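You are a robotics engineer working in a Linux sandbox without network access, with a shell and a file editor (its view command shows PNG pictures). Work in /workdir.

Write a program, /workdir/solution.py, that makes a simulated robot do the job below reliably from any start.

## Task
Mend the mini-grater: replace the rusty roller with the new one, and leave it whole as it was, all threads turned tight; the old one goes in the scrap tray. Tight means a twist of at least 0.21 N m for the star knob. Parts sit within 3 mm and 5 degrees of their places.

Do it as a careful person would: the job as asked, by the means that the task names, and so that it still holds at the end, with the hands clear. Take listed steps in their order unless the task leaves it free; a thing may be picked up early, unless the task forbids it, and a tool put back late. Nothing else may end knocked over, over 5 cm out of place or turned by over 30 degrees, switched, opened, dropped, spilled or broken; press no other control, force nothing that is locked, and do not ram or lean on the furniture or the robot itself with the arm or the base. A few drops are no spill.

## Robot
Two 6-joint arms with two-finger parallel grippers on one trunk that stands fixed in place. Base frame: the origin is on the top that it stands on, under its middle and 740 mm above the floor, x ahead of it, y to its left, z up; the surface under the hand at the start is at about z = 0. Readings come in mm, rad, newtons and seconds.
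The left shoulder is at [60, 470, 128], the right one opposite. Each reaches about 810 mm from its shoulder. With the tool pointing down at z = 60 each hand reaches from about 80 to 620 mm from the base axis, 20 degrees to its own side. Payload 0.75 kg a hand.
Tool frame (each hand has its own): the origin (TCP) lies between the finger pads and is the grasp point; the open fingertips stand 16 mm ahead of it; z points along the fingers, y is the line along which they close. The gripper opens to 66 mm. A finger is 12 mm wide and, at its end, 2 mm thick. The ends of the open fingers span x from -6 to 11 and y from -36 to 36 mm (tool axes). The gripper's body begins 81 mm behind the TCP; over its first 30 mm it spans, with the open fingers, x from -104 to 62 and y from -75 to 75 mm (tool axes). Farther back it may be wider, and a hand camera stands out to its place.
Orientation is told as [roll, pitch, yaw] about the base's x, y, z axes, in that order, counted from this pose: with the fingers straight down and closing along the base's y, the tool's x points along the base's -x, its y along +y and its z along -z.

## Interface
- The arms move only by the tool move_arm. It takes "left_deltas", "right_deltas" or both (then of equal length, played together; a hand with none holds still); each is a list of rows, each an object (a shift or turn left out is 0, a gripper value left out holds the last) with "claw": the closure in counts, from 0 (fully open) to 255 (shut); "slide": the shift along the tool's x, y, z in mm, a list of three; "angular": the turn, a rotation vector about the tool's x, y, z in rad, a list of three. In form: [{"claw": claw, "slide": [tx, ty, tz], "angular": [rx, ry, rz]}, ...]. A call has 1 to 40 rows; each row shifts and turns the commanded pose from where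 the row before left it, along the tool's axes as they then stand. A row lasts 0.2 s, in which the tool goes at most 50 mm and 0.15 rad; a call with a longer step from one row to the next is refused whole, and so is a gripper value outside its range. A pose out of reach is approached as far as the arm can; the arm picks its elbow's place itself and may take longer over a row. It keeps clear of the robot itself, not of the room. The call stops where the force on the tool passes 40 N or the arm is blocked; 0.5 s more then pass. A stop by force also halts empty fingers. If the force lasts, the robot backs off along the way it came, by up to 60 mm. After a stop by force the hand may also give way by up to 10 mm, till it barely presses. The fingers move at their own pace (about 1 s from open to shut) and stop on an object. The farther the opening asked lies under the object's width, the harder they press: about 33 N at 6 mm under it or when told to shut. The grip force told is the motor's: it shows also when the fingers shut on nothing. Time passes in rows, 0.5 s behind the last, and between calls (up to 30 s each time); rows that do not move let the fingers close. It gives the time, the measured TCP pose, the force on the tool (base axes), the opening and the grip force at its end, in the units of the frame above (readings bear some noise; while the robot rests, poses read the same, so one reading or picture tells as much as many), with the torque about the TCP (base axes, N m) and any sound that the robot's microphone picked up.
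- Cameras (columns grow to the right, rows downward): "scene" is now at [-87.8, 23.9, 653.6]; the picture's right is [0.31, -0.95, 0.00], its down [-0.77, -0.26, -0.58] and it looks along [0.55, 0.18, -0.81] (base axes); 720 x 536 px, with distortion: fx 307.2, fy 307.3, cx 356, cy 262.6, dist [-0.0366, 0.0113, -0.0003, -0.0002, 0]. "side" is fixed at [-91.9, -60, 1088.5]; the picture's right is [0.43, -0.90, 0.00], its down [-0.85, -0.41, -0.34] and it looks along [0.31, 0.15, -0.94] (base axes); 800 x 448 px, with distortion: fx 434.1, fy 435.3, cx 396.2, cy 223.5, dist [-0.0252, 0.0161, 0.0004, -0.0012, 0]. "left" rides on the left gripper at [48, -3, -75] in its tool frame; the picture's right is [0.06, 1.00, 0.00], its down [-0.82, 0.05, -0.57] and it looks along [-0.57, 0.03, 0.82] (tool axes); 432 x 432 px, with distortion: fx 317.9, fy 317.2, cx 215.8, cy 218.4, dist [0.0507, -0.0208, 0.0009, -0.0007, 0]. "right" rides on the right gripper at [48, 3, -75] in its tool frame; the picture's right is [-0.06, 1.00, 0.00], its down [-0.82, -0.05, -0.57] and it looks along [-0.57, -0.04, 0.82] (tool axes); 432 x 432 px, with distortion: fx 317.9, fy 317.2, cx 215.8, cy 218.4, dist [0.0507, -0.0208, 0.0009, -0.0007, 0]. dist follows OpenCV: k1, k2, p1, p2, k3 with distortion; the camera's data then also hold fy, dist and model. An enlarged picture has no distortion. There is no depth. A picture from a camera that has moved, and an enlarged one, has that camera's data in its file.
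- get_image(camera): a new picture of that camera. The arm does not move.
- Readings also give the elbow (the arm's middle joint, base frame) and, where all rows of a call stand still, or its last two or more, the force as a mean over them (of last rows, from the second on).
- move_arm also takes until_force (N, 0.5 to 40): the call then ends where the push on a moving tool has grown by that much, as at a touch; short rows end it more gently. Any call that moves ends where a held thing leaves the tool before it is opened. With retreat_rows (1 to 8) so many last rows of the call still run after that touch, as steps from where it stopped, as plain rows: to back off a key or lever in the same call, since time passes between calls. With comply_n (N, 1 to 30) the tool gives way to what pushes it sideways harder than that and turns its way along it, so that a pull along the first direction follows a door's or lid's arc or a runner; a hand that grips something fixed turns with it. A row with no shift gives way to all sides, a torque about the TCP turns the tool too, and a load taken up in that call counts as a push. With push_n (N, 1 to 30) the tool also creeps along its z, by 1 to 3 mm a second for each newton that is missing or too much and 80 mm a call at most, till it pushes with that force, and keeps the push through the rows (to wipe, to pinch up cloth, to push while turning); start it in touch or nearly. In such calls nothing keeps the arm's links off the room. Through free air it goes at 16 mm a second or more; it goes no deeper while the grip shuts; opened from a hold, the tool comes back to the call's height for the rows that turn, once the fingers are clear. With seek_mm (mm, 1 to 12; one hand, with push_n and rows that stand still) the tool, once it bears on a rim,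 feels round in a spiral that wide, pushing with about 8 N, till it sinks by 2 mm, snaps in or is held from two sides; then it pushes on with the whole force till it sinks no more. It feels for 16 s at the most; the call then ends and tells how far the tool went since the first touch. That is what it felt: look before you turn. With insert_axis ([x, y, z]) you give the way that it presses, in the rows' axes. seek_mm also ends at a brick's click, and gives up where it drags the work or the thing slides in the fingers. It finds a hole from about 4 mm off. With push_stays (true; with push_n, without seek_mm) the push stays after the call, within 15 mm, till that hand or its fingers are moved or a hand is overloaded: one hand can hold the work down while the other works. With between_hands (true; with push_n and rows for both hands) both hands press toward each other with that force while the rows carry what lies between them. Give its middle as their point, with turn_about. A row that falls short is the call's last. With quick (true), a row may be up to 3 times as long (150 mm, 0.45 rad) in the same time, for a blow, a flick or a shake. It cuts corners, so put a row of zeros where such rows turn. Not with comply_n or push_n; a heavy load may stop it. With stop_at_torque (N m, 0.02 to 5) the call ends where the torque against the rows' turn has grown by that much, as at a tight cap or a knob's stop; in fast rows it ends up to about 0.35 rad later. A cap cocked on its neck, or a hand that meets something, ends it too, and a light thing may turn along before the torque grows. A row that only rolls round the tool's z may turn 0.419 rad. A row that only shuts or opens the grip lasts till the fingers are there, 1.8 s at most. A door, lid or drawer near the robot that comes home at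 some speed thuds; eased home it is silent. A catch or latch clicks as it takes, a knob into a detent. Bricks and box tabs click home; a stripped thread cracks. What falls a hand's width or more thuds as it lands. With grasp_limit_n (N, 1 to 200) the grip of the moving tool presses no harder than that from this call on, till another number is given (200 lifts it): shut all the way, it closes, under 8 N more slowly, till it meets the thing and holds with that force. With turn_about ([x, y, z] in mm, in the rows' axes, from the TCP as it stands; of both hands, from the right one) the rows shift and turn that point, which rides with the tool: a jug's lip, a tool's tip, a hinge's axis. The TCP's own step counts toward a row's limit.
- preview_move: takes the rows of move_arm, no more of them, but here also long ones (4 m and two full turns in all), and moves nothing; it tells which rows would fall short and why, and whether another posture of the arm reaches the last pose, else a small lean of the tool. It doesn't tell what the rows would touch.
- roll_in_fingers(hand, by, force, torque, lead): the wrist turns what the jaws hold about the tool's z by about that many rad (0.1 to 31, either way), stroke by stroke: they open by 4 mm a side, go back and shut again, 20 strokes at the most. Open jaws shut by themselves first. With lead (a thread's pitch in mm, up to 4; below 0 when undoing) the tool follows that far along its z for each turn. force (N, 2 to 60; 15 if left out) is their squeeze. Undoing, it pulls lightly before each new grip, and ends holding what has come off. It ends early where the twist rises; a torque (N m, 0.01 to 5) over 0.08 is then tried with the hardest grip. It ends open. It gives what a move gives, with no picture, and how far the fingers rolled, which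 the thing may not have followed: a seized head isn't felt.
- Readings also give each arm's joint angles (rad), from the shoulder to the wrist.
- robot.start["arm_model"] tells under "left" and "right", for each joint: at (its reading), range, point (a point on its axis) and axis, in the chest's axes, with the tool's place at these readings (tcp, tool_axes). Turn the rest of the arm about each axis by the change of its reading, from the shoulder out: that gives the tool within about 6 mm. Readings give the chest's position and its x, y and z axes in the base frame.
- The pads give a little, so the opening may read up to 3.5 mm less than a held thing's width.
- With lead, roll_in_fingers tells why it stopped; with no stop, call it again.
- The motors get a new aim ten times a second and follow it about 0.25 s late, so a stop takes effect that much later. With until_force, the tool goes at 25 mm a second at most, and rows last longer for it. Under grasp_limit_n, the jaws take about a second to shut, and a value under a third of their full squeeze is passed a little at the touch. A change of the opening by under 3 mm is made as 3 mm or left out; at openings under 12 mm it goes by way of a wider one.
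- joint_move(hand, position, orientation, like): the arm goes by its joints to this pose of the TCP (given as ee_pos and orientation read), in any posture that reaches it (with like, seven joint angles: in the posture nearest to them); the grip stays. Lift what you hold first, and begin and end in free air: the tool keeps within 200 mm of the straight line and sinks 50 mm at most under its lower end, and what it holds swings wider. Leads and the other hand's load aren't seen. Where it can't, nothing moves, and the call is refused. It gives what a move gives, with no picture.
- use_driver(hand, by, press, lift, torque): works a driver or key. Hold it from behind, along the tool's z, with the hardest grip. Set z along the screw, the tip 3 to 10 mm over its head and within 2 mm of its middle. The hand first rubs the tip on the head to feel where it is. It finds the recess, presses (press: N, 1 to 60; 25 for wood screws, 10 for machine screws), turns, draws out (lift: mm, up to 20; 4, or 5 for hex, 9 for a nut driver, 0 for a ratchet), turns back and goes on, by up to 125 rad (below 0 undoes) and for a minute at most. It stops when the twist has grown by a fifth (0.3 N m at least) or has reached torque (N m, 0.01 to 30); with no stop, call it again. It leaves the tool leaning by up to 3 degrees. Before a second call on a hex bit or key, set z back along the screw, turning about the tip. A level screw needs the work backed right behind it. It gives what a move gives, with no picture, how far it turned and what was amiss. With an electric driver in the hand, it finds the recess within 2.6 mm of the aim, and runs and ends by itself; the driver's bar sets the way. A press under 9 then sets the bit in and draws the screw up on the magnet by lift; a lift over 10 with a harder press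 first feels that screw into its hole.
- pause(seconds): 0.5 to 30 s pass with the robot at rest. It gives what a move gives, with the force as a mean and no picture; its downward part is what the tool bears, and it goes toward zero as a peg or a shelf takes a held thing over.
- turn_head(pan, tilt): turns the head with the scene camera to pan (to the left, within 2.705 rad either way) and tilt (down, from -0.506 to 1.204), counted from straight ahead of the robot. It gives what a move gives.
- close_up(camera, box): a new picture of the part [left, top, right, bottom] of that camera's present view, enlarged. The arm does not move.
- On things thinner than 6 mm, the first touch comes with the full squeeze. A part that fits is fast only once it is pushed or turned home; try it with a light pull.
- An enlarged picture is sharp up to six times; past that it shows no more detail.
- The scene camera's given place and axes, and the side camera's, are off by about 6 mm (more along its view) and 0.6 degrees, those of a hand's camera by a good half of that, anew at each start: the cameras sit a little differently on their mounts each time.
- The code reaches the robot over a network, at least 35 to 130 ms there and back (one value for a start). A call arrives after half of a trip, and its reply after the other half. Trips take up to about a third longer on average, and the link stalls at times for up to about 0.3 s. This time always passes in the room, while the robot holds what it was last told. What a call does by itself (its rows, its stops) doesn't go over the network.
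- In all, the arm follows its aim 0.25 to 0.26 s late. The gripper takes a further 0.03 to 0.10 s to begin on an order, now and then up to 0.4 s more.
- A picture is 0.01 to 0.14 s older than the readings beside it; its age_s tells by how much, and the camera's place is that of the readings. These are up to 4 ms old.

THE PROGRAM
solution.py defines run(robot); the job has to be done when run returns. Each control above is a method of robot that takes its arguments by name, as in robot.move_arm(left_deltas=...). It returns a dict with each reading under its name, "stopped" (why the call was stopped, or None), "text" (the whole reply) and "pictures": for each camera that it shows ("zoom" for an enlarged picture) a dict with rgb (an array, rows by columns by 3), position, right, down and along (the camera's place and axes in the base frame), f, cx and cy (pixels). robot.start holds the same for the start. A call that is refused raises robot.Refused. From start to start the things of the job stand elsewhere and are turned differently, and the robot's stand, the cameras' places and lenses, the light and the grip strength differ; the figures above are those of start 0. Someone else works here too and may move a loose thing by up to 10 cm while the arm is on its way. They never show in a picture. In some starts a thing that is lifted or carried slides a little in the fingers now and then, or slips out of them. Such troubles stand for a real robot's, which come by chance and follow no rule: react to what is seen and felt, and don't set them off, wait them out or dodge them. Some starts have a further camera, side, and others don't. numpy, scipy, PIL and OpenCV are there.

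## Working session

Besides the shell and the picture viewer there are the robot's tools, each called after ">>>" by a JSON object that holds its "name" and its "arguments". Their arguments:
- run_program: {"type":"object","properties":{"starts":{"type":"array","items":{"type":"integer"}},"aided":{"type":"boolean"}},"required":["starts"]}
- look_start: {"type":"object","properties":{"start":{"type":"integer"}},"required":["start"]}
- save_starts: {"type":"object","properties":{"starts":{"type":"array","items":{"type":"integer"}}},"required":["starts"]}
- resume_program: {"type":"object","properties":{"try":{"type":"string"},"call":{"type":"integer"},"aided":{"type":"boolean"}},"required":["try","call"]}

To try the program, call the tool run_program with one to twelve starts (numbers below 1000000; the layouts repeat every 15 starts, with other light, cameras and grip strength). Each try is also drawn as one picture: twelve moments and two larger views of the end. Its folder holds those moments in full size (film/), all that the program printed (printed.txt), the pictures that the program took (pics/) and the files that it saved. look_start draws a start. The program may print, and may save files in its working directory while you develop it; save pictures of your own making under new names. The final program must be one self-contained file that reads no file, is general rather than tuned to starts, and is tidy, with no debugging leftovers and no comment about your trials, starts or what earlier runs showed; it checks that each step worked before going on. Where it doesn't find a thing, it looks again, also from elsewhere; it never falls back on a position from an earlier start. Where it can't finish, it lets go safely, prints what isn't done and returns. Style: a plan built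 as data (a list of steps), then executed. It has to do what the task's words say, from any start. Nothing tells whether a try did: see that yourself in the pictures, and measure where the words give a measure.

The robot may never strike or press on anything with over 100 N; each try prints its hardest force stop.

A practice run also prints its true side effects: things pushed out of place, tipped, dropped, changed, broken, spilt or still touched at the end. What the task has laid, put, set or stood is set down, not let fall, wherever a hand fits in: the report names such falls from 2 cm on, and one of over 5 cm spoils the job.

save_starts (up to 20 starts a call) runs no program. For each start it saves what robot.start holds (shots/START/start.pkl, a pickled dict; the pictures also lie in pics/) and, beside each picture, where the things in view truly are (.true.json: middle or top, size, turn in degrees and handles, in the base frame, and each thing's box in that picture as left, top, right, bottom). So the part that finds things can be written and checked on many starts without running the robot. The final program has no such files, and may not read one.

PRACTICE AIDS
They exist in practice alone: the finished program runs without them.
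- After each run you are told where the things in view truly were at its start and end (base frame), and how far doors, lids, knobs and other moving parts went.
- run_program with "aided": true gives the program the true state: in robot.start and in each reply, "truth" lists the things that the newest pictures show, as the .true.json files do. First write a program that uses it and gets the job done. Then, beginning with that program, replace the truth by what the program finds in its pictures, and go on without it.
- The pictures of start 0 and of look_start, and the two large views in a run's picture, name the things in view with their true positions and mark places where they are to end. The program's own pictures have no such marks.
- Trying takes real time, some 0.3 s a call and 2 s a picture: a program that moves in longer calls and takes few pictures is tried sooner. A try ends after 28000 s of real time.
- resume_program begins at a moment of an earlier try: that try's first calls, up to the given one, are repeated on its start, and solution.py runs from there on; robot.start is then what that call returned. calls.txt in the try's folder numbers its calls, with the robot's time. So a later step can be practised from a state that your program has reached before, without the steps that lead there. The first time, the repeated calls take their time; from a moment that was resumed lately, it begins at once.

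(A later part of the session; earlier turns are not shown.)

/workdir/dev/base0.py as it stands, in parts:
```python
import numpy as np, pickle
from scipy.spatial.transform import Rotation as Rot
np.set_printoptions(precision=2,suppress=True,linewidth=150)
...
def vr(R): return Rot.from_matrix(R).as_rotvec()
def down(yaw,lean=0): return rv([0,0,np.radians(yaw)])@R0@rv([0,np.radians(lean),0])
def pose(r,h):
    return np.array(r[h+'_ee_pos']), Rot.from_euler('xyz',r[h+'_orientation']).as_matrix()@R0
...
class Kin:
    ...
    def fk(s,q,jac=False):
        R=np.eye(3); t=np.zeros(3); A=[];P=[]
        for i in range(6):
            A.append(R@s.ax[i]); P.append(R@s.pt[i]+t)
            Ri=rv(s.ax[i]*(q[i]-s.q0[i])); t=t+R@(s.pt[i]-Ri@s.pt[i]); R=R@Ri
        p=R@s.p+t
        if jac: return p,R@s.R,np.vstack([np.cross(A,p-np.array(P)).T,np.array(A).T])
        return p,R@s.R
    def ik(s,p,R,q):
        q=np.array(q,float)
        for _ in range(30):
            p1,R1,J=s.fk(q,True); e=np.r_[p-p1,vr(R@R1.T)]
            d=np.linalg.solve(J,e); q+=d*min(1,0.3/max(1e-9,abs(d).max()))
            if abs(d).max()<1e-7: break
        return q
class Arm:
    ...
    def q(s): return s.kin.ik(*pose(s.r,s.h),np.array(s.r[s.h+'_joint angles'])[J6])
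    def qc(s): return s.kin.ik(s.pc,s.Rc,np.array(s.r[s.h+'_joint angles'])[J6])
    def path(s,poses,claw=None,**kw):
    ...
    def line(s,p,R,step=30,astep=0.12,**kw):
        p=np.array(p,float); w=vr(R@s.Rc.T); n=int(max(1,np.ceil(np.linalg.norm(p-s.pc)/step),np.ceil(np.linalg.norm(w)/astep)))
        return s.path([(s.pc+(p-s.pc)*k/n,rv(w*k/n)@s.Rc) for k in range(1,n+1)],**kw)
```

View /workdir/pics/p.png

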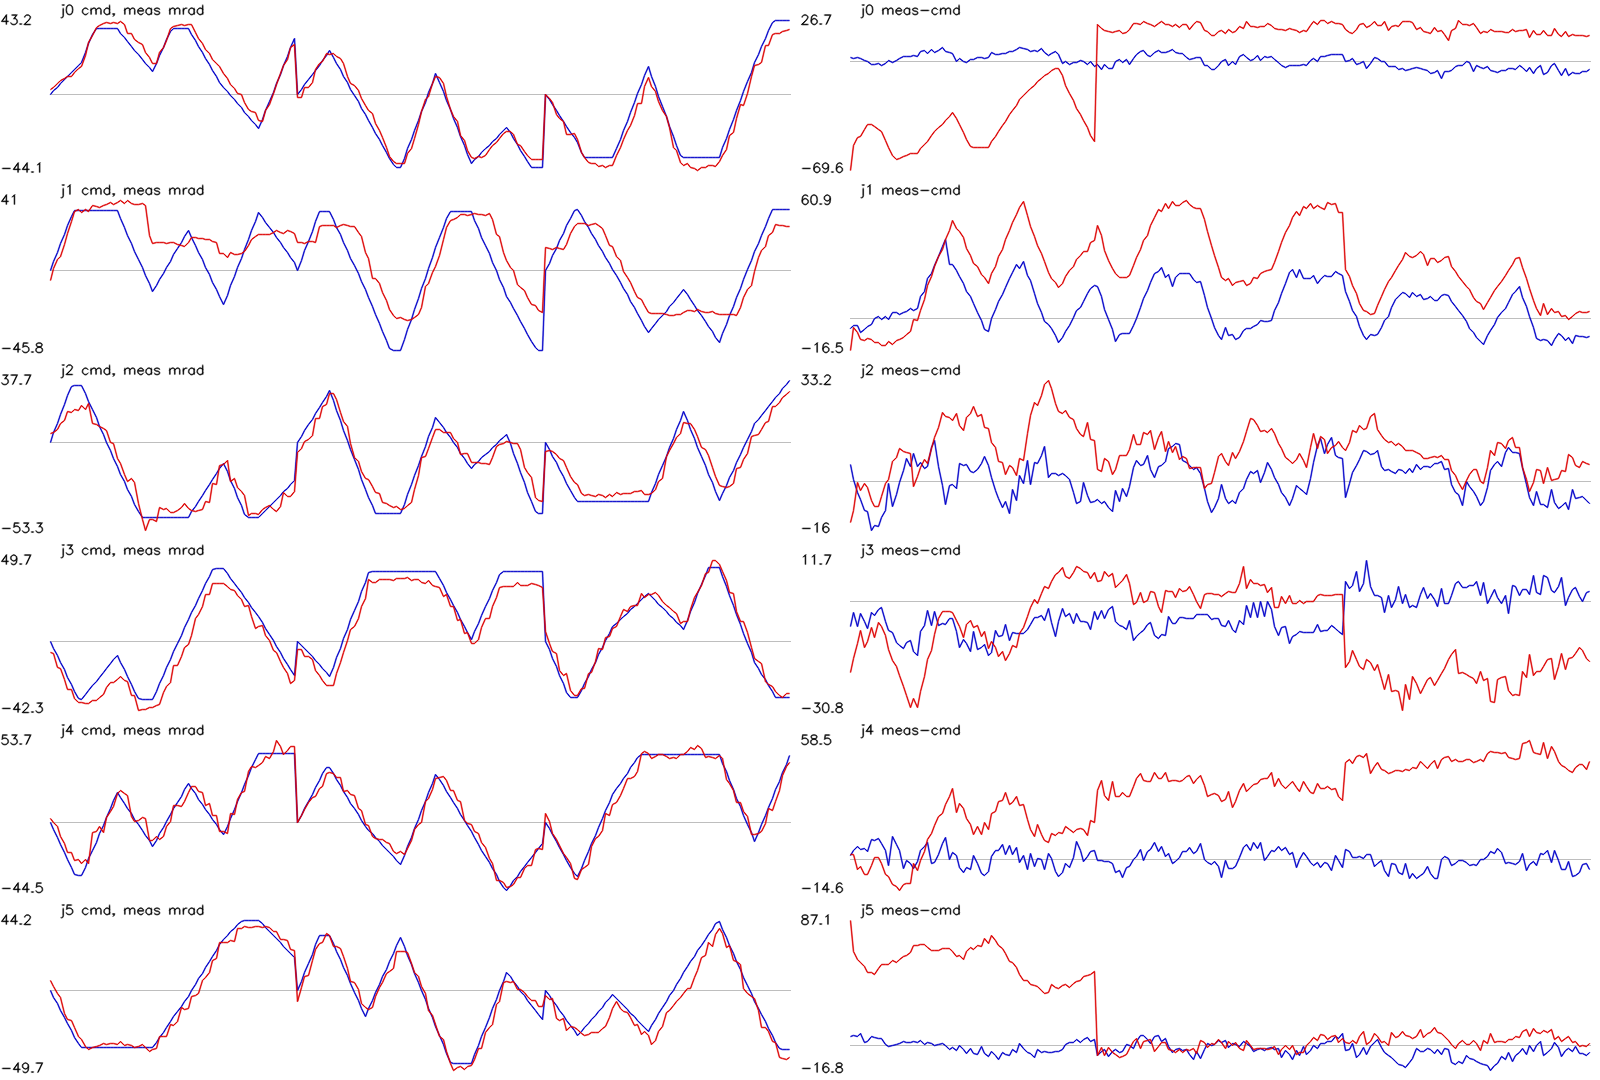

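```bash
cd /workdir; cat dev/base0.py > solution.py; cat >> solution.py <<'E'
def run(robot):
    rng=np.random.default_rng(0); log=[]
    b=Arm(robot,'left'); b.line([260,330,316],down(0))
    a=Arm(robot,'right')
    def err(): 
        p,R=pose(a.r,a.h); return np.r_[p-a.pc,np.degrees(vr(R@a.Rc.T))]
    for p,R in [([265,-130,220],down(60))]:
        p=np.array(p,float)
        a.line(p,R); qb=a.qc()
        E=[]
        for i in range(10):
            a.path([(p,R)]); E.append(err())
        print('zero rows'); print(np.array(E))
        E=[]
        for i in range(4):
            a.r=robot.pause(seconds=1); E.append(err())
        print('pause'); print(np.array(E))
        for mode in ('down','dither','dither2'):
            E=[]
            for i in range(10):
                t=p+rng.uniform(-3,3,3); q=a.kin.ik(t,R,qb)
                a.path([a.kin.fk(q+rng.uniform(-.03,.03,6))]*3)
                if mode=='down':
                    qu=a.kin.ik(t+[0,0,20],R,qb)-q; qu[[0,3,5]]=0.012
                    seq=[1,1,1,.8,.6,.4,.2,.1,0,0]; a.path([a.kin.fk(q+k*qu) for k in seq])
                else:
                    A=np.array([6,22,12,6,6,6])*1e-3
                    seq=np.repeat([1,-1,.8,-.8,.6,-.6,.3,-.3,0],2 if mode=='dither' else 1); a.path([a.kin.fk(q+k*A) for k in seq])
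                E.append(err())
            print(mode); print(np.array(E)); print('std',np.std(E,0))
E
```

```text
(no output)
```

>>> {"name": "run_program", "arguments": {"starts": [3], "aided": true}}

```text
start 3: the program ran to its end; ended at 146 s after 76 calls; force stops 0; side effects: none; picture: runs/005_start3/film.png
truly, at the start (base frame, mm): new roller middle [220.0, -265.0, 33.0], turned 86.0 degrees; red bearing clamp middle [265.0, -30.0, 86.0], turned -90.0 degrees; steel hopper middle [265.0, -30.0, 128.0], turned -90.0 degrees; star knob middle [265.0, 58.0, 104.0], turned -90.0 degrees; star knob middle [265.0, -118.0, 104.0], turned -90.0 degrees; rusty roller middle [266.0, -30.0, 74.0], turned -90.0 degrees; scrap tray top [245.0, 240.0, 16.0], turned -90.0 degrees; green grater frame middle [307.0, -30.0, 60.0], turned -90.0 degrees; beige work board middle [335.0, -30.0, 6.0], turned -90.0 degrees; scrap tray middle [245.0, 240.0, 25.0], turned -90.0 degrees; roller rest middle [265.0, -280.0, 29.0], turned -90.0 degrees; grater leaflet middle [635.0, 210.0, 133.0], turned -90.0 degrees
truly, at the end (base frame, mm): new roller middle [220.0, -265.0, 33.0], turned 86.0 degrees; red bearing clamp middle [265.0, -30.0, 86.0], turned -90.0 degrees; steel hopper middle [265.0, -30.0, 128.0], turned -90.0 degrees; star knob middle [265.0, 58.0, 104.0], turned -90.0 degrees; star knob middle [265.0, -118.0, 104.0], turned -90.0 degrees; rusty roller middle [266.0, -30.0, 74.0], turned -90.0 degrees; scrap tray top [245.0, 240.0, 16.0], turned -90.0 degrees; green grater frame middle [307.0, -30.0, 60.0], turned -90.0 degrees; beige work board middle [335.0, -30.0, 6.0], turned -90.0 degrees; roller rest middle [265.0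, -280.0, 29.0], turned -90.0 degrees; scrap tray middle [245.0, 240.0, 25.0], turned -90.0 degrees
zero rows
[[-0.1   2.9  -7.   -1.14  0.66 -0.24]
 [-0.1   2.8  -7.   -1.14  0.66 -0.24]
 [ 0.4   2.6  -7.   -1.14  0.66 -0.24]
 [ 0.4   2.5  -7.   -1.14  0.66 -0.24]
 [ 0.4   2.4  -7.   -1.14  0.66 -0.24]
 [ 0.4   2.4  -6.9  -1.04  0.6  -0.18]
 [ 0.4   2.3  -6.9  -1.04  0.6  -0.18]
 [ 0.3   2.2  -6.8  -0.98  0.7  -0.18]
 [ 0.3   2.2  -6.8  -0.98  0.7  -0.18]
 [ 0.3   2.1  -6.7  -0.98  0.7  -0.18]]
pause
[[ 0.3   1.9  -6.8  -0.98  0.7  -0.18]
 [ 0.3   1.8  -6.6  -0.88  0.64 -0.18]
 [ 0.3   1.7  -6.5  -0.88  0.64 -0.18]
 [ 0.3   1.6  -6.3  -0.88  0.64 -0.18]]
down
[[ 0.48  2.18 -5.95 -0.64  0.84 -0.13]
 [-0.71 -0.4   4.48  0.55 -0.32 -0.13]
 [-1.1   1.06 -1.07 -0.05  0.36 -0.13]
 [-0.99  0.19  3.1   0.6  -0.22 -0.01]
 [-0.42 -0.04  2.1   0.45 -0.26 -0.07]
 [-0.74  1.14 -1.14 -0.15  0.42 -0.01]
 [-0.82  0.3  -1.    0.31  0.08 -0.01]
 [-0.38  0.91 -1.33 -0.3   0.51 -0.01]
 [-1.04  0.47  2.    0.28  0.03 -0.01]
 [-1.08  0.92 -2.71 -0.13  0.34 -0.01]]
std [0.46 0.69 2.93 0.39 0.36 0.05]
dither
[[-0.06 -0.81 -0.19 -0.06 -0.1   0.1 ]
 [-0.93 -1.48 -0.59 -0.09 -0.15  0.1 ]
 [ 1.06 -0.99 -0.89 -0.    0.   -0.01]
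 [ 1.4  -0.95  0.6   0.16 -0.29 -0.13]
 [-0.03 -0.96  0.55 -0.06 -0.1  -0.01]
 [ 0.42 -1.01 -2.06 -0.06 -0.1   0.1 ]
 [ 0.06 -1.66 -0.96 -0.31  0.04  0.22]
 [ 0.08 -1.14 -1.92 -0.31 -0.08  0.1 ]
 [-0.23 -1.46  0.05 -0.31  0.04  0.22]
 [ 0.33 -2.3   0.2  -0.06 -0.1  -0.01]]
std [0.62 0.43 0.89 0.15 0.09 0.1 ]
dither2
[[ 0.64 -0.78  0.15  0.14 -0.21  0.1 ]
 [ 0.23 -1.36 -2.46 -0.11 -0.2  -0.07]
 [ 1.33 -2.34 -1.52 -0.26  0.02 -0.13]
 [ 2.17 -0.1  -3.66 -0.34 -0.13  0.1 ]
 [-0.04 -0.43 -4.48 -0.55  0.19  0.1 ]
 [ 1.3  -1.18 -1.98 -0.21 -0.01  0.1 ]
 [-0.06 -1.37 -3.78 -0.55  0.19  0.22]
 [ 0.61 -1.08 -4.32 -0.48  0.21 -0.01]
 [ 1.24  1.01 -4.01 -0.4   0.1  -0.01]
 [ 1.67  0.12 -5.55 -0.55  0.19 -0.01]]
std [0.71 0.89 1.6  0.22 0.16 0.1 ]
```

```bash
cd /workdir; cat dev/base0.py > solution.py; cat >> solution.py <<'E'
def run(robot):
    y0=[t for t in robot.start['truth']['things'] if t['name']=='steel hopper'][0]['centre'][1] if isinstance(robot.start['truth'],dict) else [t for t in robot.start['truth'] if t['name']=='steel hopper'][0]['centre'][1]
    log=[]
    A={h:Arm(robot,h) for h in ('left','right')}
    for h,s in (('left',1),('right',-1)): A[h].line([260,s*380,300],down(0))
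    def shot(a):
        pic=robot.get_image(camera=a.h)['pictures'][a.h]
        log.append(dict(h=a.h,pose=pose(a.r,a.h),q=a.q(),pic=pic,cmd=(a.pc,a.Rc)))
    for h,s in (('left',1),('right',-1)):
        a=A[h]
        for p,yaw,lean in [([225,y0+s*88,250],0,0),([250,y0+s*88,200],0,0),([265,y0+s*88,150],0,0),([265,y0+s*88,150],-s*45,0),([265,y0+s*88,150],-s*90,0),([265,y0+s*88,200],-s*90,0),([265,y0+s*60,220],-s*90,0),([265,y0+s*30,220],-s*90,10),([290,y0+s*110,220],-s*150,0),([265,y0+s*200,150],-s*90,0),([265,y0+s*200,100],-s*90,0)]:
            a.line(p,down(yaw,lean)); a.path([(a.pc,a.Rc)]*3); shot(a)
            if p[2]==150 and p[0]==265 and abs(p[1]-y0)<100 and h=='right':
                c=robot.start['pictures']['scene']; v=np.array(p)+[0,0,30]-c['position']; u=c['f']*np.array([v@c['right'],v@c['down']])/(v@c['along'])+[c['cx'],c['cy']]
                robot.close_up(camera='scene',box=[int(u[0]-80),int(u[1]-60),int(u[0]+80),int(u[1]+60)])
        a.line([260,s*380,300],down(0))
    pickle.dump(log,open('log.pkl','wb'))
E
```

```text
(no output)
```

>>> {"name": "run_program", "arguments": {"starts": [0,15], "aided": true}}

```text
start 0: the program ran to its end; ended at 79 s after 73 calls; force stops 0; side effects: none; picture: runs/006_start0/film.png
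truly, at the start (base frame, mm): new roller middle [204.0, -208.0, 33.0], turned -163.0 degrees; red bearing clamp middle [265.0, 20.0, 86.0], turned -90.0 degrees; steel hopper middle [265.0, 20.0, 128.0], turned -90.0 degrees; star knob middle [265.0, 108.0, 104.0], turned -90.0 degrees; star knob middle [265.0, -68.0, 104.0], turned -90.0 degrees; rusty roller middle [266.0, 20.0, 74.0], turned -90.0 degrees; scrap tray top [245.0, 290.0, 16.0], turned -90.0 degrees; green grater frame middle [307.0, 20.0, 60.0], turned -90.0 degrees; roller rest middle [265.0, -230.0, 29.0], turned -90.0 degrees; beige work board middle [335.0, 20.0, 6.0], turned -90.0 degrees; scrap tray middle [245.0, 290.0, 25.0], turned -90.0 degrees
truly, at the end (base frame, mm): new roller middle [204.0, -208.0, 33.0], turned -163.0 degrees; red bearing clamp middle [265.0, 20.0, 86.0], turned -90.0 degrees; steel hopper middle [265.0, 20.0, 128.0], turned -90.0 degrees; star knob middle [265.0, 108.0, 104.0], turned -90.0 degrees; star knob middle [265.0, -68.0, 104.0], turned -90.0 degrees; rusty roller middle [266.0, 20.0, 74.0], turned -90.0 degrees; scrap tray top [245.0, 290.0, 16.0], turned -90.0 degrees; scrap tray middle [245.0, 290.0, 25.0], turned -90.0 degrees; roller rest middle [266.0, -230.0, 29.0], turned -90.0 degrees; grater leaflet middle [635.0, 260.0, 133.0], turned -90.0 degrees

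start 15: the program ran to its end; ended at 74 s after 73 calls; force stops 0; side effects: none; picture: runs/006_start15/film.png
truly, at the start (base frame, mm): new roller middle [204.0, -208.0, 33.0], turned -163.0 degrees; red bearing clamp middle [265.0, 20.0, 86.0], turned -90.0 degrees; steel hopper middle [265.0, 20.0, 128.0], turned -90.0 degrees; star knob middle [265.0, 108.0, 104.0], turned -90.0 degrees; star knob middle [265.0, -68.0, 104.0], turned -90.0 degrees; rusty roller middle [266.0, 20.0, 74.0], turned -90.0 degrees; scrap tray top [245.0, 290.0, 16.0], turned -90.0 degrees; green grater frame middle [307.0, 20.0, 60.0], turned -90.0 degrees; roller rest middle [265.0, -230.0, 29.0], turned -90.0 degrees; beige work board middle [335.0, 20.0, 6.0], turned -90.0 degrees; scrap tray middle [245.0, 290.0, 25.0], turned -90.0 degrees
truly, at the end (base frame, mm): new roller middle [204.0, -208.0, 33.0], turned -163.0 degrees; red bearing clamp middle [265.0, 20.0, 86.0], turned -90.0 degrees; steel hopper middle [265.0, 20.0, 128.0], turned -90.0 degrees; star knob middle [265.0, 108.0, 104.0], turned -90.0 degrees; star knob middle [265.0, -68.0, 104.0], turned -90.0 degrees; rusty roller middle [266.0, 20.0, 74.0], turned -90.0 degrees; scrap tray top [245.0, 290.0, 16.0], turned -90.0 degrees; scrap tray middle [245.0, 290.0, 25.0], turned -90.0 degrees; roller rest middle [266.0, -230.0, 29.0], turned -90.0 degrees; grater leaflet middle [635.0, 260.0, 133.0], turned -90.0 degrees; green grater frame middle [308.0, 20.0, 60.0], turned -90.0 degrees
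```

```bash
cd /workdir; cat > dev/mont.py <<'E'
import sys,cv2,numpy as np,glob
def mont(ims,fn,cols=4,w=432,labels=None):
    ims=[cv2.imread(i) if isinstance(i,str) else i for i in ims]
    h=max(int(i.shape[0]*w/i.shape[1]) for i in ims); rows=(len(ims)+cols-1)//cols
    W=np.zeros((rows*h,cols*w,3),np.uint8)
    for k,i in enumerate(ims):
        i=cv2.resize(i,(w,int(i.shape[0]*w/i.shape[1])),interpolation=cv2.INTER_AREA if i.shape[1]>w else cv2.INTER_CUBIC).copy()
        if labels: cv2.putText(i,str(labels[k]),(3,14),0,0.5,(0,255,255),1,cv2.LINE_AA)
        W[(k//cols)*h:(k//cols)*h+i.shape[0],(k%cols)*w:(k%cols+1)*w]=i
    cv2.imwrite(fn,W)
if __name__=='__main__':
    fs=sys.argv[3:]; mont(fs,'/workdir/pics/m.png',int(sys.argv[1]),int(sys.argv[2]),[f.split('/')[-1][:-4] for f in fs])
E
ls runs/006_start0/pics/*.png | tr '\n' ' ' | sed 's/runs.006_start0.pics.//g'; python3 dev/mont.py 4 400 $(ls runs/006_start0/pics/*right.png | tail -11)
```

```text
000_left.png 000_right.png 000_scene.png 000_side.png 006_left.png 010_left.png 013_left.png 017_left.png 020_left.png 024_left.png 027_left.png 031_left.png 034_left.png 038_left.png 041_left.png 046_right.png 050_right.png 053_right.png 054_zoom.png 058_right.png 059_zoom.png 062_right.png 063_zoom.png 067_right.png 070_right.png 074_right.png 078_right.png 081_right.png 085_right.png 
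```

View /workdir/pics/m.png

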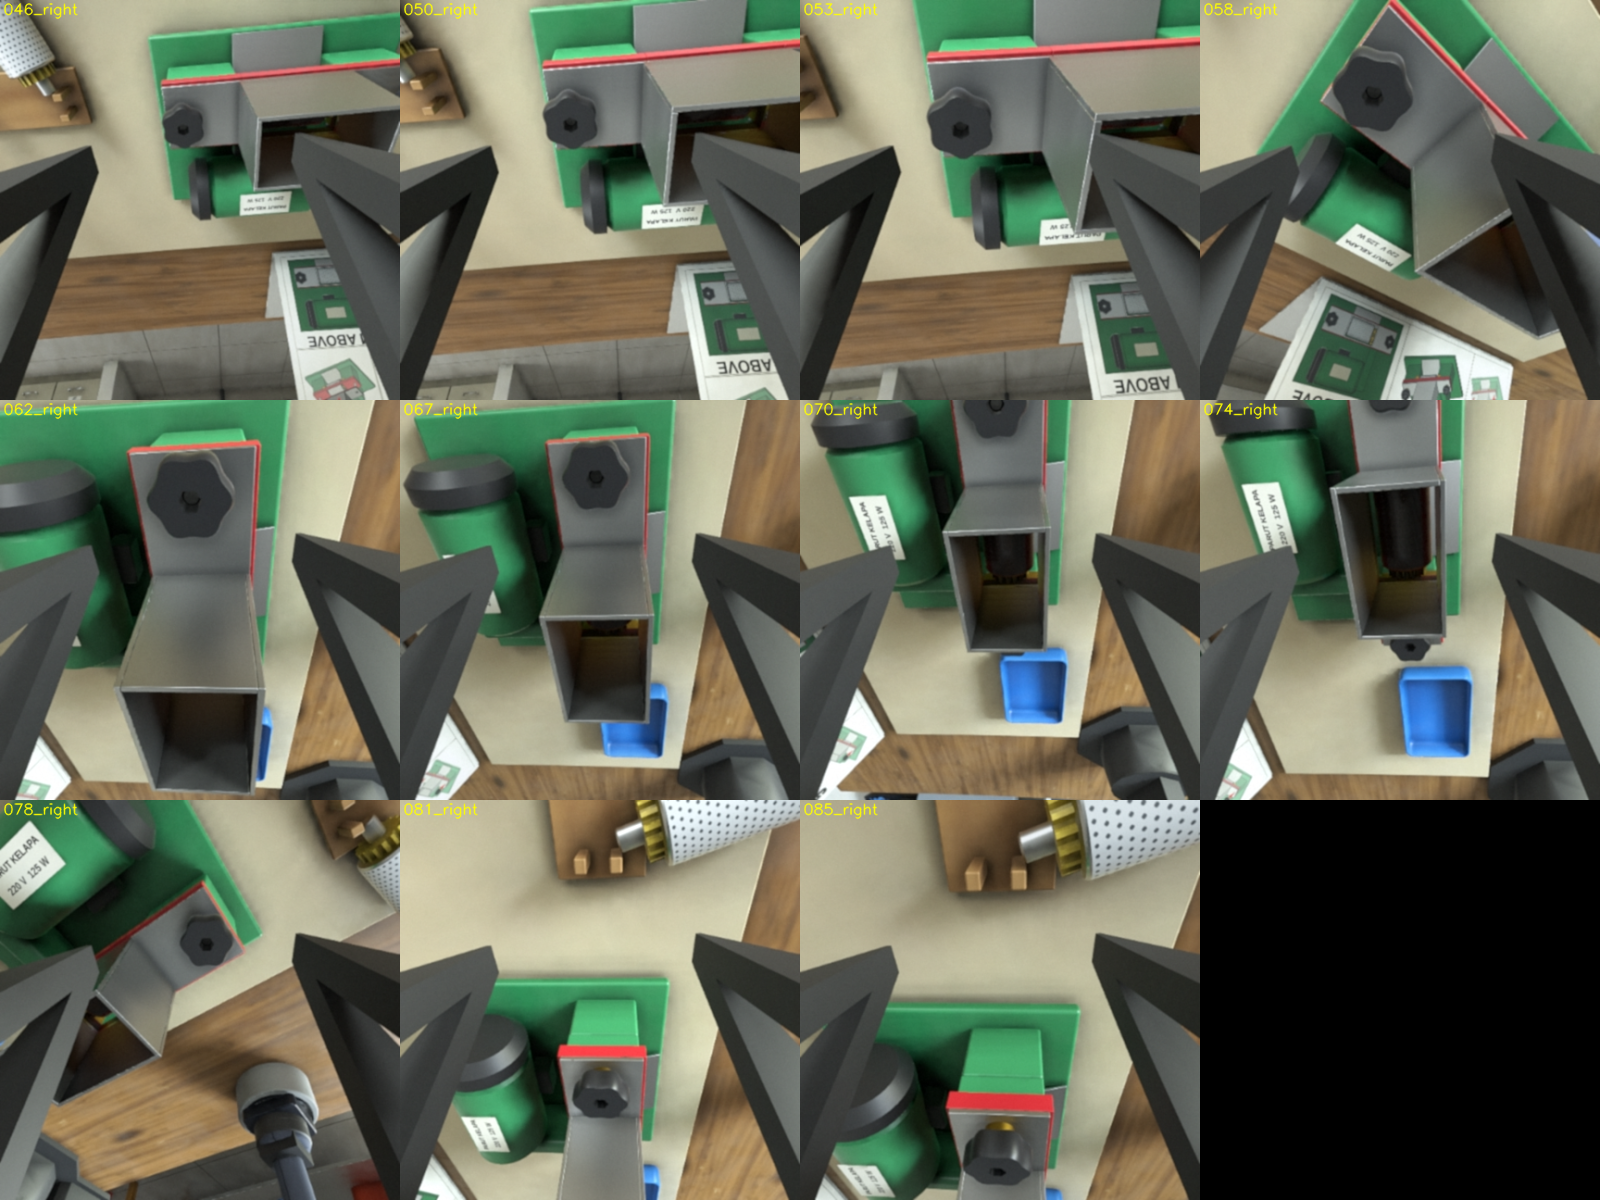

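```bash
cd /workdir; python3 dev/mont.py 3 600 runs/006_start0/pics/*zoom.png
```

```text
(no output)
```

View /workdir/pics/m.png

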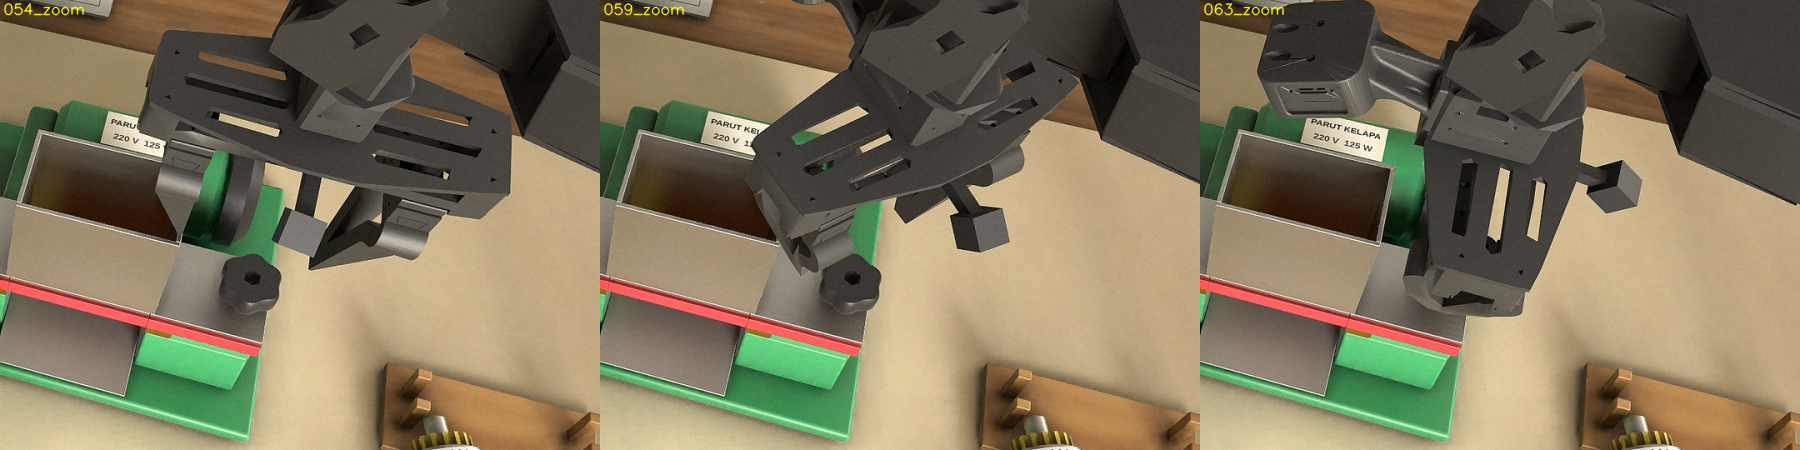

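```bash
cd /workdir; cat > dev/a_geom.py <<'E'
import cv2
import numpy as np
from scipy.spatial.transform import Rotation

# ---------------------------------------------------------------- poses (4 x 4, mm and rad)

DEG = np.pi / 180
UP = np.array([0.0, 0.0, 1.0])


def rot(vector):
    return cv2.Rodrigues(np.asarray(vector, float))[0]


def rotvec(matrix):
    return Rotation.from_matrix(matrix[:3, :3]).as_rotvec()


def pose(position=(0, 0, 0), rotation=None):
    T = np.eye(4)
    T[:3, 3] = position
    if rotation is not None:
        T[:3, :3] = rotation
    return T


def flat(position, yaw=0.0):
    return pose(position, rot([0, 0, yaw]))


def inv(T):
    return pose(-T[:3, :3].T @ T[:3, 3], T[:3, :3].T)


def apply(T, points):
    return np.asarray(points, float) @ T[:3, :3].T + T[:3, 3]


def nudged(T, step):
    """T shifted by step[:3] and turned about its own origin by step[3:], in the outer axes."""
    step = np.r_[step, np.zeros(6 - len(step))]
    return pose(T[:3, 3] + step[:3], rot(step[3:]) @ T[:3, :3])


def gap(A, B):
    """The step that nudges B onto A."""
    return np.r_[A[:3, 3] - B[:3, 3], rotvec(A[:3, :3] @ B[:3, :3].T)]


def raised(T, height):
    return nudged(T, [0, 0, height])


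def heading(T, axis=0):
    return np.arctan2(T[1, axis], T[0, axis])


def wrap(angle, period=2 * np.pi):
    return (angle + period / 2) % period - period / 2


def norm(vector):
    return float(np.linalg.norm(vector))


def unit(vectors):
    vectors = np.asarray(vectors, float)
    return vectors / np.maximum(np.linalg.norm(vectors, axis=-1, keepdims=True), 1e-9)


def spread(*sigmas):
    """Information matrix of a pose known to these sigmas (three in mm, three in degrees)."""
    return np.diag(1 / (np.array(sigmas, float) * [1, 1, 1, DEG, DEG, DEG]) ** 2)

E
cat > dev/b_vision.py <<'E'

# ---------------------------------------------------------------- fitting shapes to the edges in pictures

class Shape:
    """Sample points on a thing's edges, and the convex solids with which it hides what is behind it."""

    def __init__(self, pitch=3.0):
        self.pitch = pitch
        self.points, self.tangents, self.tags = np.zeros((0, 3)), np.zeros((0, 3)), []
        self.barrels, self.solids = [], []

    def add(self, points, tangents, tag):
        self.points = np.vstack([self.points, points])
        self.tangents = np.vstack([self.tangents, unit(tangents) * np.ones_like(points)])
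        self.tags += [tag] * len(points)

    def line(self, a, b):
        a, b = np.array(a, float), np.array(b, float)
        count = max(1, int(norm(b - a) / self.pitch))
        self.add(a + np.outer((np.arange(count) + 0.5) / count, b - a), b - a, ("line", tuple(a), tuple(b)))

    def outline(self, corners):
        for a, b in zip(corners, list(corners[1:]) + [corners[0]]):
            self.line(a, b)

    def rectangle(self, xs, ys, z):
        self.outline([(xs[0], ys[0], z), (xs[1], ys[0], z), (xs[1], ys[1], z), (xs[0], ys[1], z)])

    def ring(self, centre, axis, radius):
        u, v = np.eye(3)[(axis + 1) % 3], np.eye(3)[(axis + 2) % 3]
        angles = np.linspace(0, 2 * np.pi, max(20, int(2 * np.pi * radius / self.pitch)), endpoint=False)
        cos, sin = np.cos(angles)[:, None], np.sin(angles)[:, None]
        self.add(centre + radius * (cos * u + sin * v), cos * v - sin * u, ("ring", tuple(centre), axis, radius))

    def hull(self, corners, grow=0.0):
        planes = np.unique(np.round(ConvexHull(np.array(corners, float)).equations, 5), axis=0)
        self.solids.append((planes[:, :3], grow - 0.2 - planes[:, 3]))

    def block(self, xs, ys, zs, edges="top sides foot"):
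        self.hull([(x, y, z) for x in xs for y in ys for z in zs])
        if "top" in edges:
            self.rectangle(xs, ys, zs[1])
        if "foot" in edges:
            self.rectangle(xs, ys, zs[0])
        if "sides" in edges:
            for x in xs:
                for y in ys:
                    self.line((x, y, zs[0]), (x, y, zs[1]))

    def cylinder(self, centre, axis, span, radius, edges="first last barrel"):
        ends = [np.array(centre, float) + np.eye(3)[axis] * s for s in span]
        u, v = np.eye(3)[(axis + 1) % 3], np.eye(3)[(axis + 2) % 3]
        self.hull([e + radius * (np.cos(a) * u + np.sin(a) * v) for e in ends for a in np.arange(16) * np.pi / 8])
        for name, end in zip(("first", "last"), ends):
            if name in edges:
                self.ring(end, axis, radius)
        if "barrel" in edges:
            self.barrels.append((ends[0], ends[1], radius))

    def join(self, other, T=np.eye(4)):
        self.points = np.vstack([self.points, apply(T, other.points)])
        self.tangents = np.vstack([self.tangents, other.tangents @ T[:3, :3].T])
        self.tags += other.tags
        self.barrels += [(apply(T, a), apply(T, b), r) for a, b, r in other.barrels]
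        for normals, offsets in other.solids:
            normals = normals @ T[:3, :3].T
            self.solids.append((normals, offsets + normals @ T[:3, 3]))
        return self

    def hides(self, points, eye):
        """Which of the points lie behind this shape as seen from the eye (all in the shape's frame)."""
        hidden = np.zeros(len(points), bool)
        rays = eye - points
        for normals, offsets in self.solids:
            slack, rate = offsets - points @ normals.T, rays @ normals.T
            rate[np.abs(rate) < 1e-9] = 1e-9
            reach = slack / rate
            enter = np.where(rate < 0, reach, 0).max(1).clip(0)
            leave = np.where(rate > 0, reach, 1).min(1).clip(None, 1)
            hidden |= enter < leave
        return hidden

    def edges_from(self, eye):
        """Points, tangents and tags of the sharp edges and of the barrels' outlines for this eye."""
        points, tangents, tags = [self.points], [self.tangents], list(self.tags)
        for a, b, radius in self.barrels:
            axis = unit(b - a)
            out = eye - a - axis * ((eye - a) @ axis)
            if norm(out) < 1.2 * radius:
                continue
            cos = radius / norm(out)
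            count = max(2, int(norm(b - a) / self.pitch))
            along = a + np.outer((np.arange(count) + 0.5) / count, b - a)
            for side in (1, -1):
                points.append(along + radius * (cos * unit(out) + side * np.sqrt(1 - cos ** 2) * np.cross(axis, unit(out))))
                tangents.append(np.tile(axis, (count, 1)))
                tags += [("barrel", tuple(a), tuple(b), radius)] * count
        return np.vstack(points), np.vstack(tangents), tags


class View:
    """A picture without distortion, with the pose of its camera and the things known to stand in it."""

    def __init__(self, picture):
        self.rgb, self.f = picture["rgb"], float(picture["f"])
        self.centre = np.array([picture["cx"], picture["cy"]], float)
        if picture.get("dist") is not None:
            given = np.array([[self.f, 0, self.centre[0]], [0, picture["fy"], self.centre[1]], [0, 0, 1]])
            wanted = np.array([[self.f, 0, self.centre[0]], [0, self.f, self.centre[1]], [0, 0, 1]])
            self.rgb = cv2.undistort(self.rgb, given, np.array(picture["dist"], float), None, wanted)
        axes = Rotation.from_matrix(np.column_stack([picture[k] for k in ("right", "down", "along")])).as_matrix()
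        self.told = pose(picture["position"], axes)
        self.T = self.told.copy()
        self.size = np.array(self.rgb.shape[1::-1])
        self.screens = []
        level = np.log(cv2.GaussianBlur(self.rgb.astype(np.float32), (0, 0), 0.8) + 25)
        light = level.mean(2)
        red, green, blue = [cv2.GaussianBlur(level[..., k], (0, 0), 0.6) for k in range(3)]
        channels = np.dstack([light, 1.2 * (red - green), 1.2 * (0.5 * (red + green) - blue)])
        self.slopes = [cv2.Sobel(channels, cv2.CV_32F, k, 1 - k, ksize=3) / 8 for k in (1, 0)]
        self.grain = max(0.003, 2.0 * float(np.median(np.linalg.norm(self.slopes[0][::3, ::3], axis=2))))
        self.maps = {}

    def project(self, points):
        local = (np.asarray(points, float) - self.T[:3, 3]) @ self.T[:3, :3]
        depth = np.maximum(local[..., 2:], 1.0)
        return self.f * local[..., :2] / depth + self.centre, depth[..., 0]

    def ray(self, pixels):
        pixels = np.asarray(pixels, float)
        return np.concatenate([(pixels - self.centre) / self.f, np.ones_like(pixels[..., :1])], -1) @ self.T[:3, :3].T

    def on_level(self, pixels, z):
        rays = self.ray(pixels)
        return self.T[:3, 3] + rays * (z - self.T[2, 3]) / rays[..., 2:]

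    def inside(self, pixels, margin=4):
        return np.all((pixels > margin) & (pixels < self.size - 1 - margin), -1)

    def visible(self, shape, T):
        """The edge samples of the shape at T that this view shows, in the shape's frame."""
        eye = apply(inv(T), self.T[:3, 3])
        points, tangents, tags = shape.edges_from(eye)
        pixels, depth = self.project(apply(T, points))
        keep = np.flatnonzero(self.inside(pixels) & (depth > 15))
        keep = keep[np.linalg.norm(np.cross(unit(eye - points[keep]), tangents[keep]), axis=1) > 0.25]
        keep = keep[~shape.hides(points[keep], eye)]
        for screen, S in self.screens:
            keep = keep[~screen.hides(apply(inv(S) @ T, points[keep]), apply(inv(S), self.T[:3, 3]))]
        return points[keep], tangents[keep], [tags[k] for k in keep]

    def across(self, points, tangents):
        """Pixels of edge points, the edges' normals in the picture, and pixels per mm of shift along those."""
        pixels, depth = self.project(points)
        run = unit(self.project(points + 0.1 * tangents)[0] - pixels)
        normals = np.column_stack([-run[:, 1], run[:, 0]])
        slant = -np.sum(normals * (pixels - self.centre), 1) / self.f
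        return pixels, normals, np.column_stack([normals, slant]) @ self.T[:3, :3].T * (self.f / depth)[:, None]

    def crossings(self, pixels, normals, reach):
        """Offsets (px) and strengths (0 to 1) of the picture's edges along each normal."""
        steps = np.arange(-reach - 1, reach + 2, dtype=np.float32)
        nx, ny = normals[:, 0, None, None], normals[:, 1, None, None]
        slope = []
        for shift in (-1.5, 0, 1.5):
            u = (pixels[:, :1] + normals[:, :1] * steps - shift * normals[:, 1:]).astype(np.float32)
            v = (pixels[:, 1:] + normals[:, 1:] * steps + shift * normals[:, :1]).astype(np.float32)
            slope.append([cv2.remap(s, u, v, cv2.INTER_LINEAR) for s in self.slopes])
        du, dv = np.mean(slope, 0)
        cross, along = np.linalg.norm(du * nx + dv * ny, axis=2), np.linalg.norm(dv * nx - du * ny, axis=2)
        before, here, after = cross[:, :-2], cross[:, 1:-1], cross[:, 2:]
        peak = (here > before) & (here >= after)
        offsets = steps[1:-1] + np.clip(0.5 * (after - before) / np.maximum(2 * here - before - after, 1e-6), -0.5, 0.5)
        clear = np.maximum(here - 1.5 * along[:, 1:-1] - 0.5 * self.grain, 0)
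        return offsets, peak * clear / (clear + 3 * self.grain)

    def edge_maps(self, blur):
        """For eight directions, how near each pixel is to an edge that runs across that direction."""
        if blur not in self.maps:
            shrink = max(1, blur // 2)
            maps = []
            for angle in np.arange(8) * np.pi / 8:
                cos, sin = np.float32(np.cos(angle)), np.float32(np.sin(angle))
                cross = np.linalg.norm(self.slopes[0] * cos + self.slopes[1] * sin, axis=2)
                along = np.linalg.norm(self.slopes[1] * cos - self.slopes[0] * sin, axis=2)
                clear = np.maximum(cross - 2.5 * along - self.grain, 0)
                near = cv2.dilate(cv2.blur(clear / (clear + 3 * self.grain), (3, 3)), np.ones((blur | 1, blur | 1)))
                near = cv2.GaussianBlur(near[::shrink, ::shrink], (0, 0), 0.4 * blur / shrink)
                maps.append(near - 0.7 * cv2.blur(near, (15, 15)))
            self.maps[blur] = np.array(maps), shrink
        return self.maps[blur]


class Fit:
    """A fitted pose; score is the share of the shape's visible edges that lie on edges of the pictures."""

    def __init__(self, T, information, score, count):
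        self.T, self.information, self.score, self.count = T, information, score, count


def refine(shape, T, views, prior, reach=8.0, centre=None):
    """Pulls the shape's edges onto those in the views, from T on; the prior holds it to centre."""
    centre = T if centre is None else centre
    information, score, count = prior, 0.0, 0
    widths = np.r_[np.geomspace(reach / 2, 1.0, 8), 1.0, 0.8, 0.8]
    for round_, width in enumerate(widths):
        if round_ % 4 == 0:
            samples = [view.visible(shape, T)[:2] for view in views]
        information, pull = prior.copy(), prior @ gap(centre, T)
        hits = []
        for view, (points, tangents) in zip(views, samples):
            if len(points) < 6:
                continue
            world = apply(T, points)
            pixels, normals, rate = view.across(world, tangents @ T[:3, :3].T)
            offsets, strength = view.crossings(pixels, normals, int(2.5 * width + 1))
            weights = strength ** 2 * np.exp(-0.5 * (offsets / width) ** 2)
            total = weights.sum(1)
            miss = (weights * offsets).sum(1) / np.maximum(total, 1e-9)
            trust = total / (total + 0.08)
            jacobian = np.hstack([rate, np.cross(world - T[:3, 3], rate)])
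            weighted = jacobian.T * trust / (1.0 + 0.25 * width ** 2) * min(1.0, 120 / len(points))
            information += weighted @ jacobian
            pull += weighted @ miss
            hits.append(np.minimum(1, 2 * (strength * (np.abs(offsets) < 1.5)).max(1)))
        T = nudged(T, np.linalg.solve(information, pull))
        count = sum(len(h) for h in hits)
        score = float(np.concatenate(hits).mean()) if hits else 0.0
    return Fit(T, information, score, count)


def rank(shape, T, view, steps, blur):
    """How well the shape lies on the view's edges when nudged from T by each of the steps."""
    points, tangents, _ = view.visible(shape, T)
    if len(points) < 6:
        return np.zeros(len(steps))
    pick = np.linspace(0, len(points) - 1, min(len(points), 250)).astype(int)
    arms, tangents = points[pick] @ T[:3, :3].T, tangents[pick] @ T[:3, :3].T
    maps, shrink = view.edge_maps(blur)
    scores = []
    for chunk in np.array_split(steps, 1 + len(steps) // 1000):
        turns = Rotation.from_rotvec(chunk[:, 3:]).as_matrix().transpose(0, 2, 1)
        world = arms @ turns + (T[:3, 3] + chunk[:, :3])[:, None]
        pixels = view.project(world)[0]
        run = view.project(world + tangents @ turns)[0] - pixels
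        bins = np.round(np.arctan2(run[..., 0], -run[..., 1]) / (np.pi / 8)).astype(int) % 8
        cells = np.clip(np.round(pixels / shrink).astype(int), 0, np.array(maps.shape[:0:-1]) - 1)
        scores.append((maps[bins, cells[..., 1], cells[..., 0]] * view.inside(pixels)).mean(1))
    return np.concatenate(scores)


def search(shape, T, views, prior, tries=3000, keep=5):
    """Fits the shape where it may be well off T: draws poses from the prior and refines the best few."""
    random = np.random.default_rng(0)
    root = np.linalg.cholesky(np.linalg.inv(prior))
    draws = random.standard_normal((tries, 6)) * 1.2
    for blur, scatter in ((16, 0.25), (8, 0.1), (4, 0.0)):
        scores = sum(rank(shape, T, view, draws @ root.T, blur) for view in views)
        draws = draws[np.argsort(-scores)[:tries // 30]]
        if scatter:
            draws = np.repeat(draws, 20, 0) + scatter * random.standard_normal((20 * len(draws), 6))
    probes = apply(inv(T), T[:3, 3] + 40 * np.eye(3))
    starts, marks = [T], []
    for draw in draws:
        start = nudged(T, root @ draw)
        mark = views[0].project(apply(start, probes))[0]
        if len(starts) <= keep and all(np.abs(mark - other).max() > 5 for other in marks):
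            starts.append(start)
            marks.append(mark)
    fits = [refine(shape, start, views, prior, centre=T) for start in starts]
    return max(fits, key=lambda fit: fit.score - 0.002 * gap(fit.T, T) @ prior @ gap(fit.T, T))

E
sed -i 's/^from scipy.spatial.transform import Rotation/from scipy.spatial import ConvexHull\nfrom scipy.spatial.transform import Rotation/' dev/a_geom.py
cat > dev/lib.py <<'E'
# dev helper: loads the parts of the program into one namespace
import glob,json,pickle,sys,os
for _f in sorted(glob.glob('/workdir/dev/[a-h]_*.py')): exec(compile(open(_f).read(),_f,'exec'))
sys.path.insert(0,'/workdir/dev')
from mont import mont
np.set_printoptions(precision=2,suppress=True,linewidth=170)
def load(fn):
    d=json.load(open(fn[:-4]+'.json')); d['rgb']=cv2.imread(fn)[...,::-1].copy(); return d
def draw(view,items,scale=1,im=None):
    if im is None: im=cv2.resize(view.rgb[...,::-1],None,fx=scale,fy=scale,interpolation=cv2.INTER_CUBIC).copy()
    for k,(shape,T) in enumerate(items):
        p,t,_=view.visible(shape,T)
        if not len(p): continue
        for u in view.project(apply(T,p))[0]:
            cv2.circle(im,tuple(np.round(((u+.5)*scale-.5)*16).astype(int).tolist()),14,[(255,0,255),(0,255,255),(255,255,0),(0,0,255)][k%4],-1,cv2.LINE_AA,4)
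    return im
def show6(v): return np.round(np.r_[v[:3],v[3:]/DEG],2)
def edge_report(items,width=2.0,minn=15,thr=0.12):
    """items: (view, shape, T). Solves a shift per tagged edge."""
    acc={}
    for view,shape,T in items:
        p,t,tags=view.visible(shape,T)
        if len(p)<3: continue
        px,n,rate=view.across(apply(T,p),t@T[:3,:3].T); rate=rate@T[:3,:3]
        off,st=view.crossings(px,n,int(2.5*width+1)); w=st**2*np.exp(-.5*(off/width)**2)
        k=w.argmax(1); i=np.arange(len(p)); miss=off[i,k]; tr=w[i,k]/(w[i,k]+.08)
        for j,tag in enumerate(tags):
            if tag[0]=='line': J=np.r_[rate[j],0]
            elif tag[0]=='ring': J=np.r_[rate[j],rate[j]@unit(p[j]-tag[1])]
            elif tag[0]=='barrel':
                ax=unit(np.subtract(tag[2],tag[1])); o=p[j]-tag[1]; J=np.r_[rate[j],rate[j]@unit(o-ax*(o@ax))]
            else: J=np.r_[rate[j],rate[j]@unit(p[j]*[1,1,0])]
            acc.setdefault(tag,[]).append(np.r_[J,miss[j],tr[j]])
    for tag,a in acc.items():
        a=np.array(a)
        if len(a)<minn: continue
        J,m,w=a[:,:4],a[:,4],a[:,5].copy()
        for _ in range(4):
            H=J.T*w@J+np.eye(4)*4; d=np.linalg.solve(H,J.T*w@m); w=a[:,5]/(1+((m-J@d)/0.7)**2)
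        if abs(d).max()>thr or w.mean()<0.3: print(tag[0],*[np.round(x,1) if not np.isscalar(x) else x for x in tag[1:]],'n',len(a),'w %.2f'%w.mean(),'d',d)
E
cat > dev/t1.py <<'E'
exec(open('/workdir/dev/lib.py').read())
v=View(load('runs/002_start6/pics/006_zoom.png')); G=flat([265,-30,0])
def at(u,z): return apply(inv(G),v.on_level(u,z))
def atx(u,x):
    r=v.ray(u); return apply(inv(G),v.T[:3,3]+r*(265+x-v.T[0,3])/r[0])
from scipy.optimize import least_squares
P=np.array([[-28,102,81],[-28,-102,81],[-26,102,93],[-26,-102,93],[26,102,93]]); U=np.array([[101,314],[612,377],[103,295],[613,358],[120,190]])
def res(x):
    v.T=nudged(v.told,x); return np.r_[(v.project(apply(G,P))[0]-U).ravel(),x[:3]/6,x[3:]/.01]
x=least_squares(res,np.zeros(6)).x; print(show6(x),res(x))
for n,u in dict(a=(274,102),b=(497,128),c=(496,240),d=(262,213)).items(): print('hop',at(u,165))
for u in [(68,427),(605,497)]: print('basefoot',at(u,12))
for u in [(68,415),(606,488),(127,86),(595,138)]: print('basetop',at(u,20),at(u,22))
for u in [(111,368),(245,383),(436,408),(573,427),(241,432),(429,457)]: print('pil',at(u,20),at(u,22))
for u in [(108,316),(215,337),(248,340),(486,368),(450,364),(598,378)]: print('pilx',atx(u,-26),atx(u,-24))
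E
python3 dev/t1.py
```

```text
[-5.39 -1.16 -0.96  0.25  0.4  -0.39] [ 0.63  0.33 -3.05 -0.04 -1.18  0.08  2.95 -0.01  0.66 -0.3  -0.9  -0.19 -0.16  0.43  0.69 -0.68]
hop [ 25.75  41.88 165.  ]
hop [ 25.1 -42.7 165. ]
hop [-25.55 -42.77 165.  ]
hop [-25.69  41.62 165.  ]
basefoot [-46.69 115.31  12.  ]
basefoot [ -46.77 -115.64   12.  ]
basetop [-44.89 115.32  20.  ] [-45.87 115.08  22.  ]
basetop [ -46.45 -114.23   20.  ] [ -47.42 -113.75   22.  ]
basetop [138.01 116.05  20.  ] [136.46 115.81  22.  ]
basetop [ 137.83 -114.64   20.  ] [ 136.28 -114.16   22.  ]
pil [-19.67 100.28  20.  ] [-20.73 100.09  22.  ]
pil [-18.73  40.91  20.  ] [-19.79  40.91  22.  ]
pil [-19.16 -42.42  20.  ] [-20.21 -42.15  22.  ]
pil [ -19.96 -101.06   20.  ] [ -21.02 -100.62   22.  ]
pil [-42.38  40.25  20.  ] [-43.36  40.25  22.  ]
pil [-42.72 -40.18  20.  ] [-43.7  -39.92  22.  ]
pilx [-26.    99.74  76.75] [-24.   100.1   73.23]
pilx [-26.    55.23  70.34] [-24.    55.32  66.78]
pilx [-26.    41.63  71.24] [-24.    41.64  67.68]
pilx [-26.   -55.04  72.45] [-24.   -55.62  68.9 ]
pilx [-26.   -40.63  72.08] [-24.   -41.12  68.52]
pilx [-26.   -98.99  75.56] [-24.   -99.85  72.03]
```

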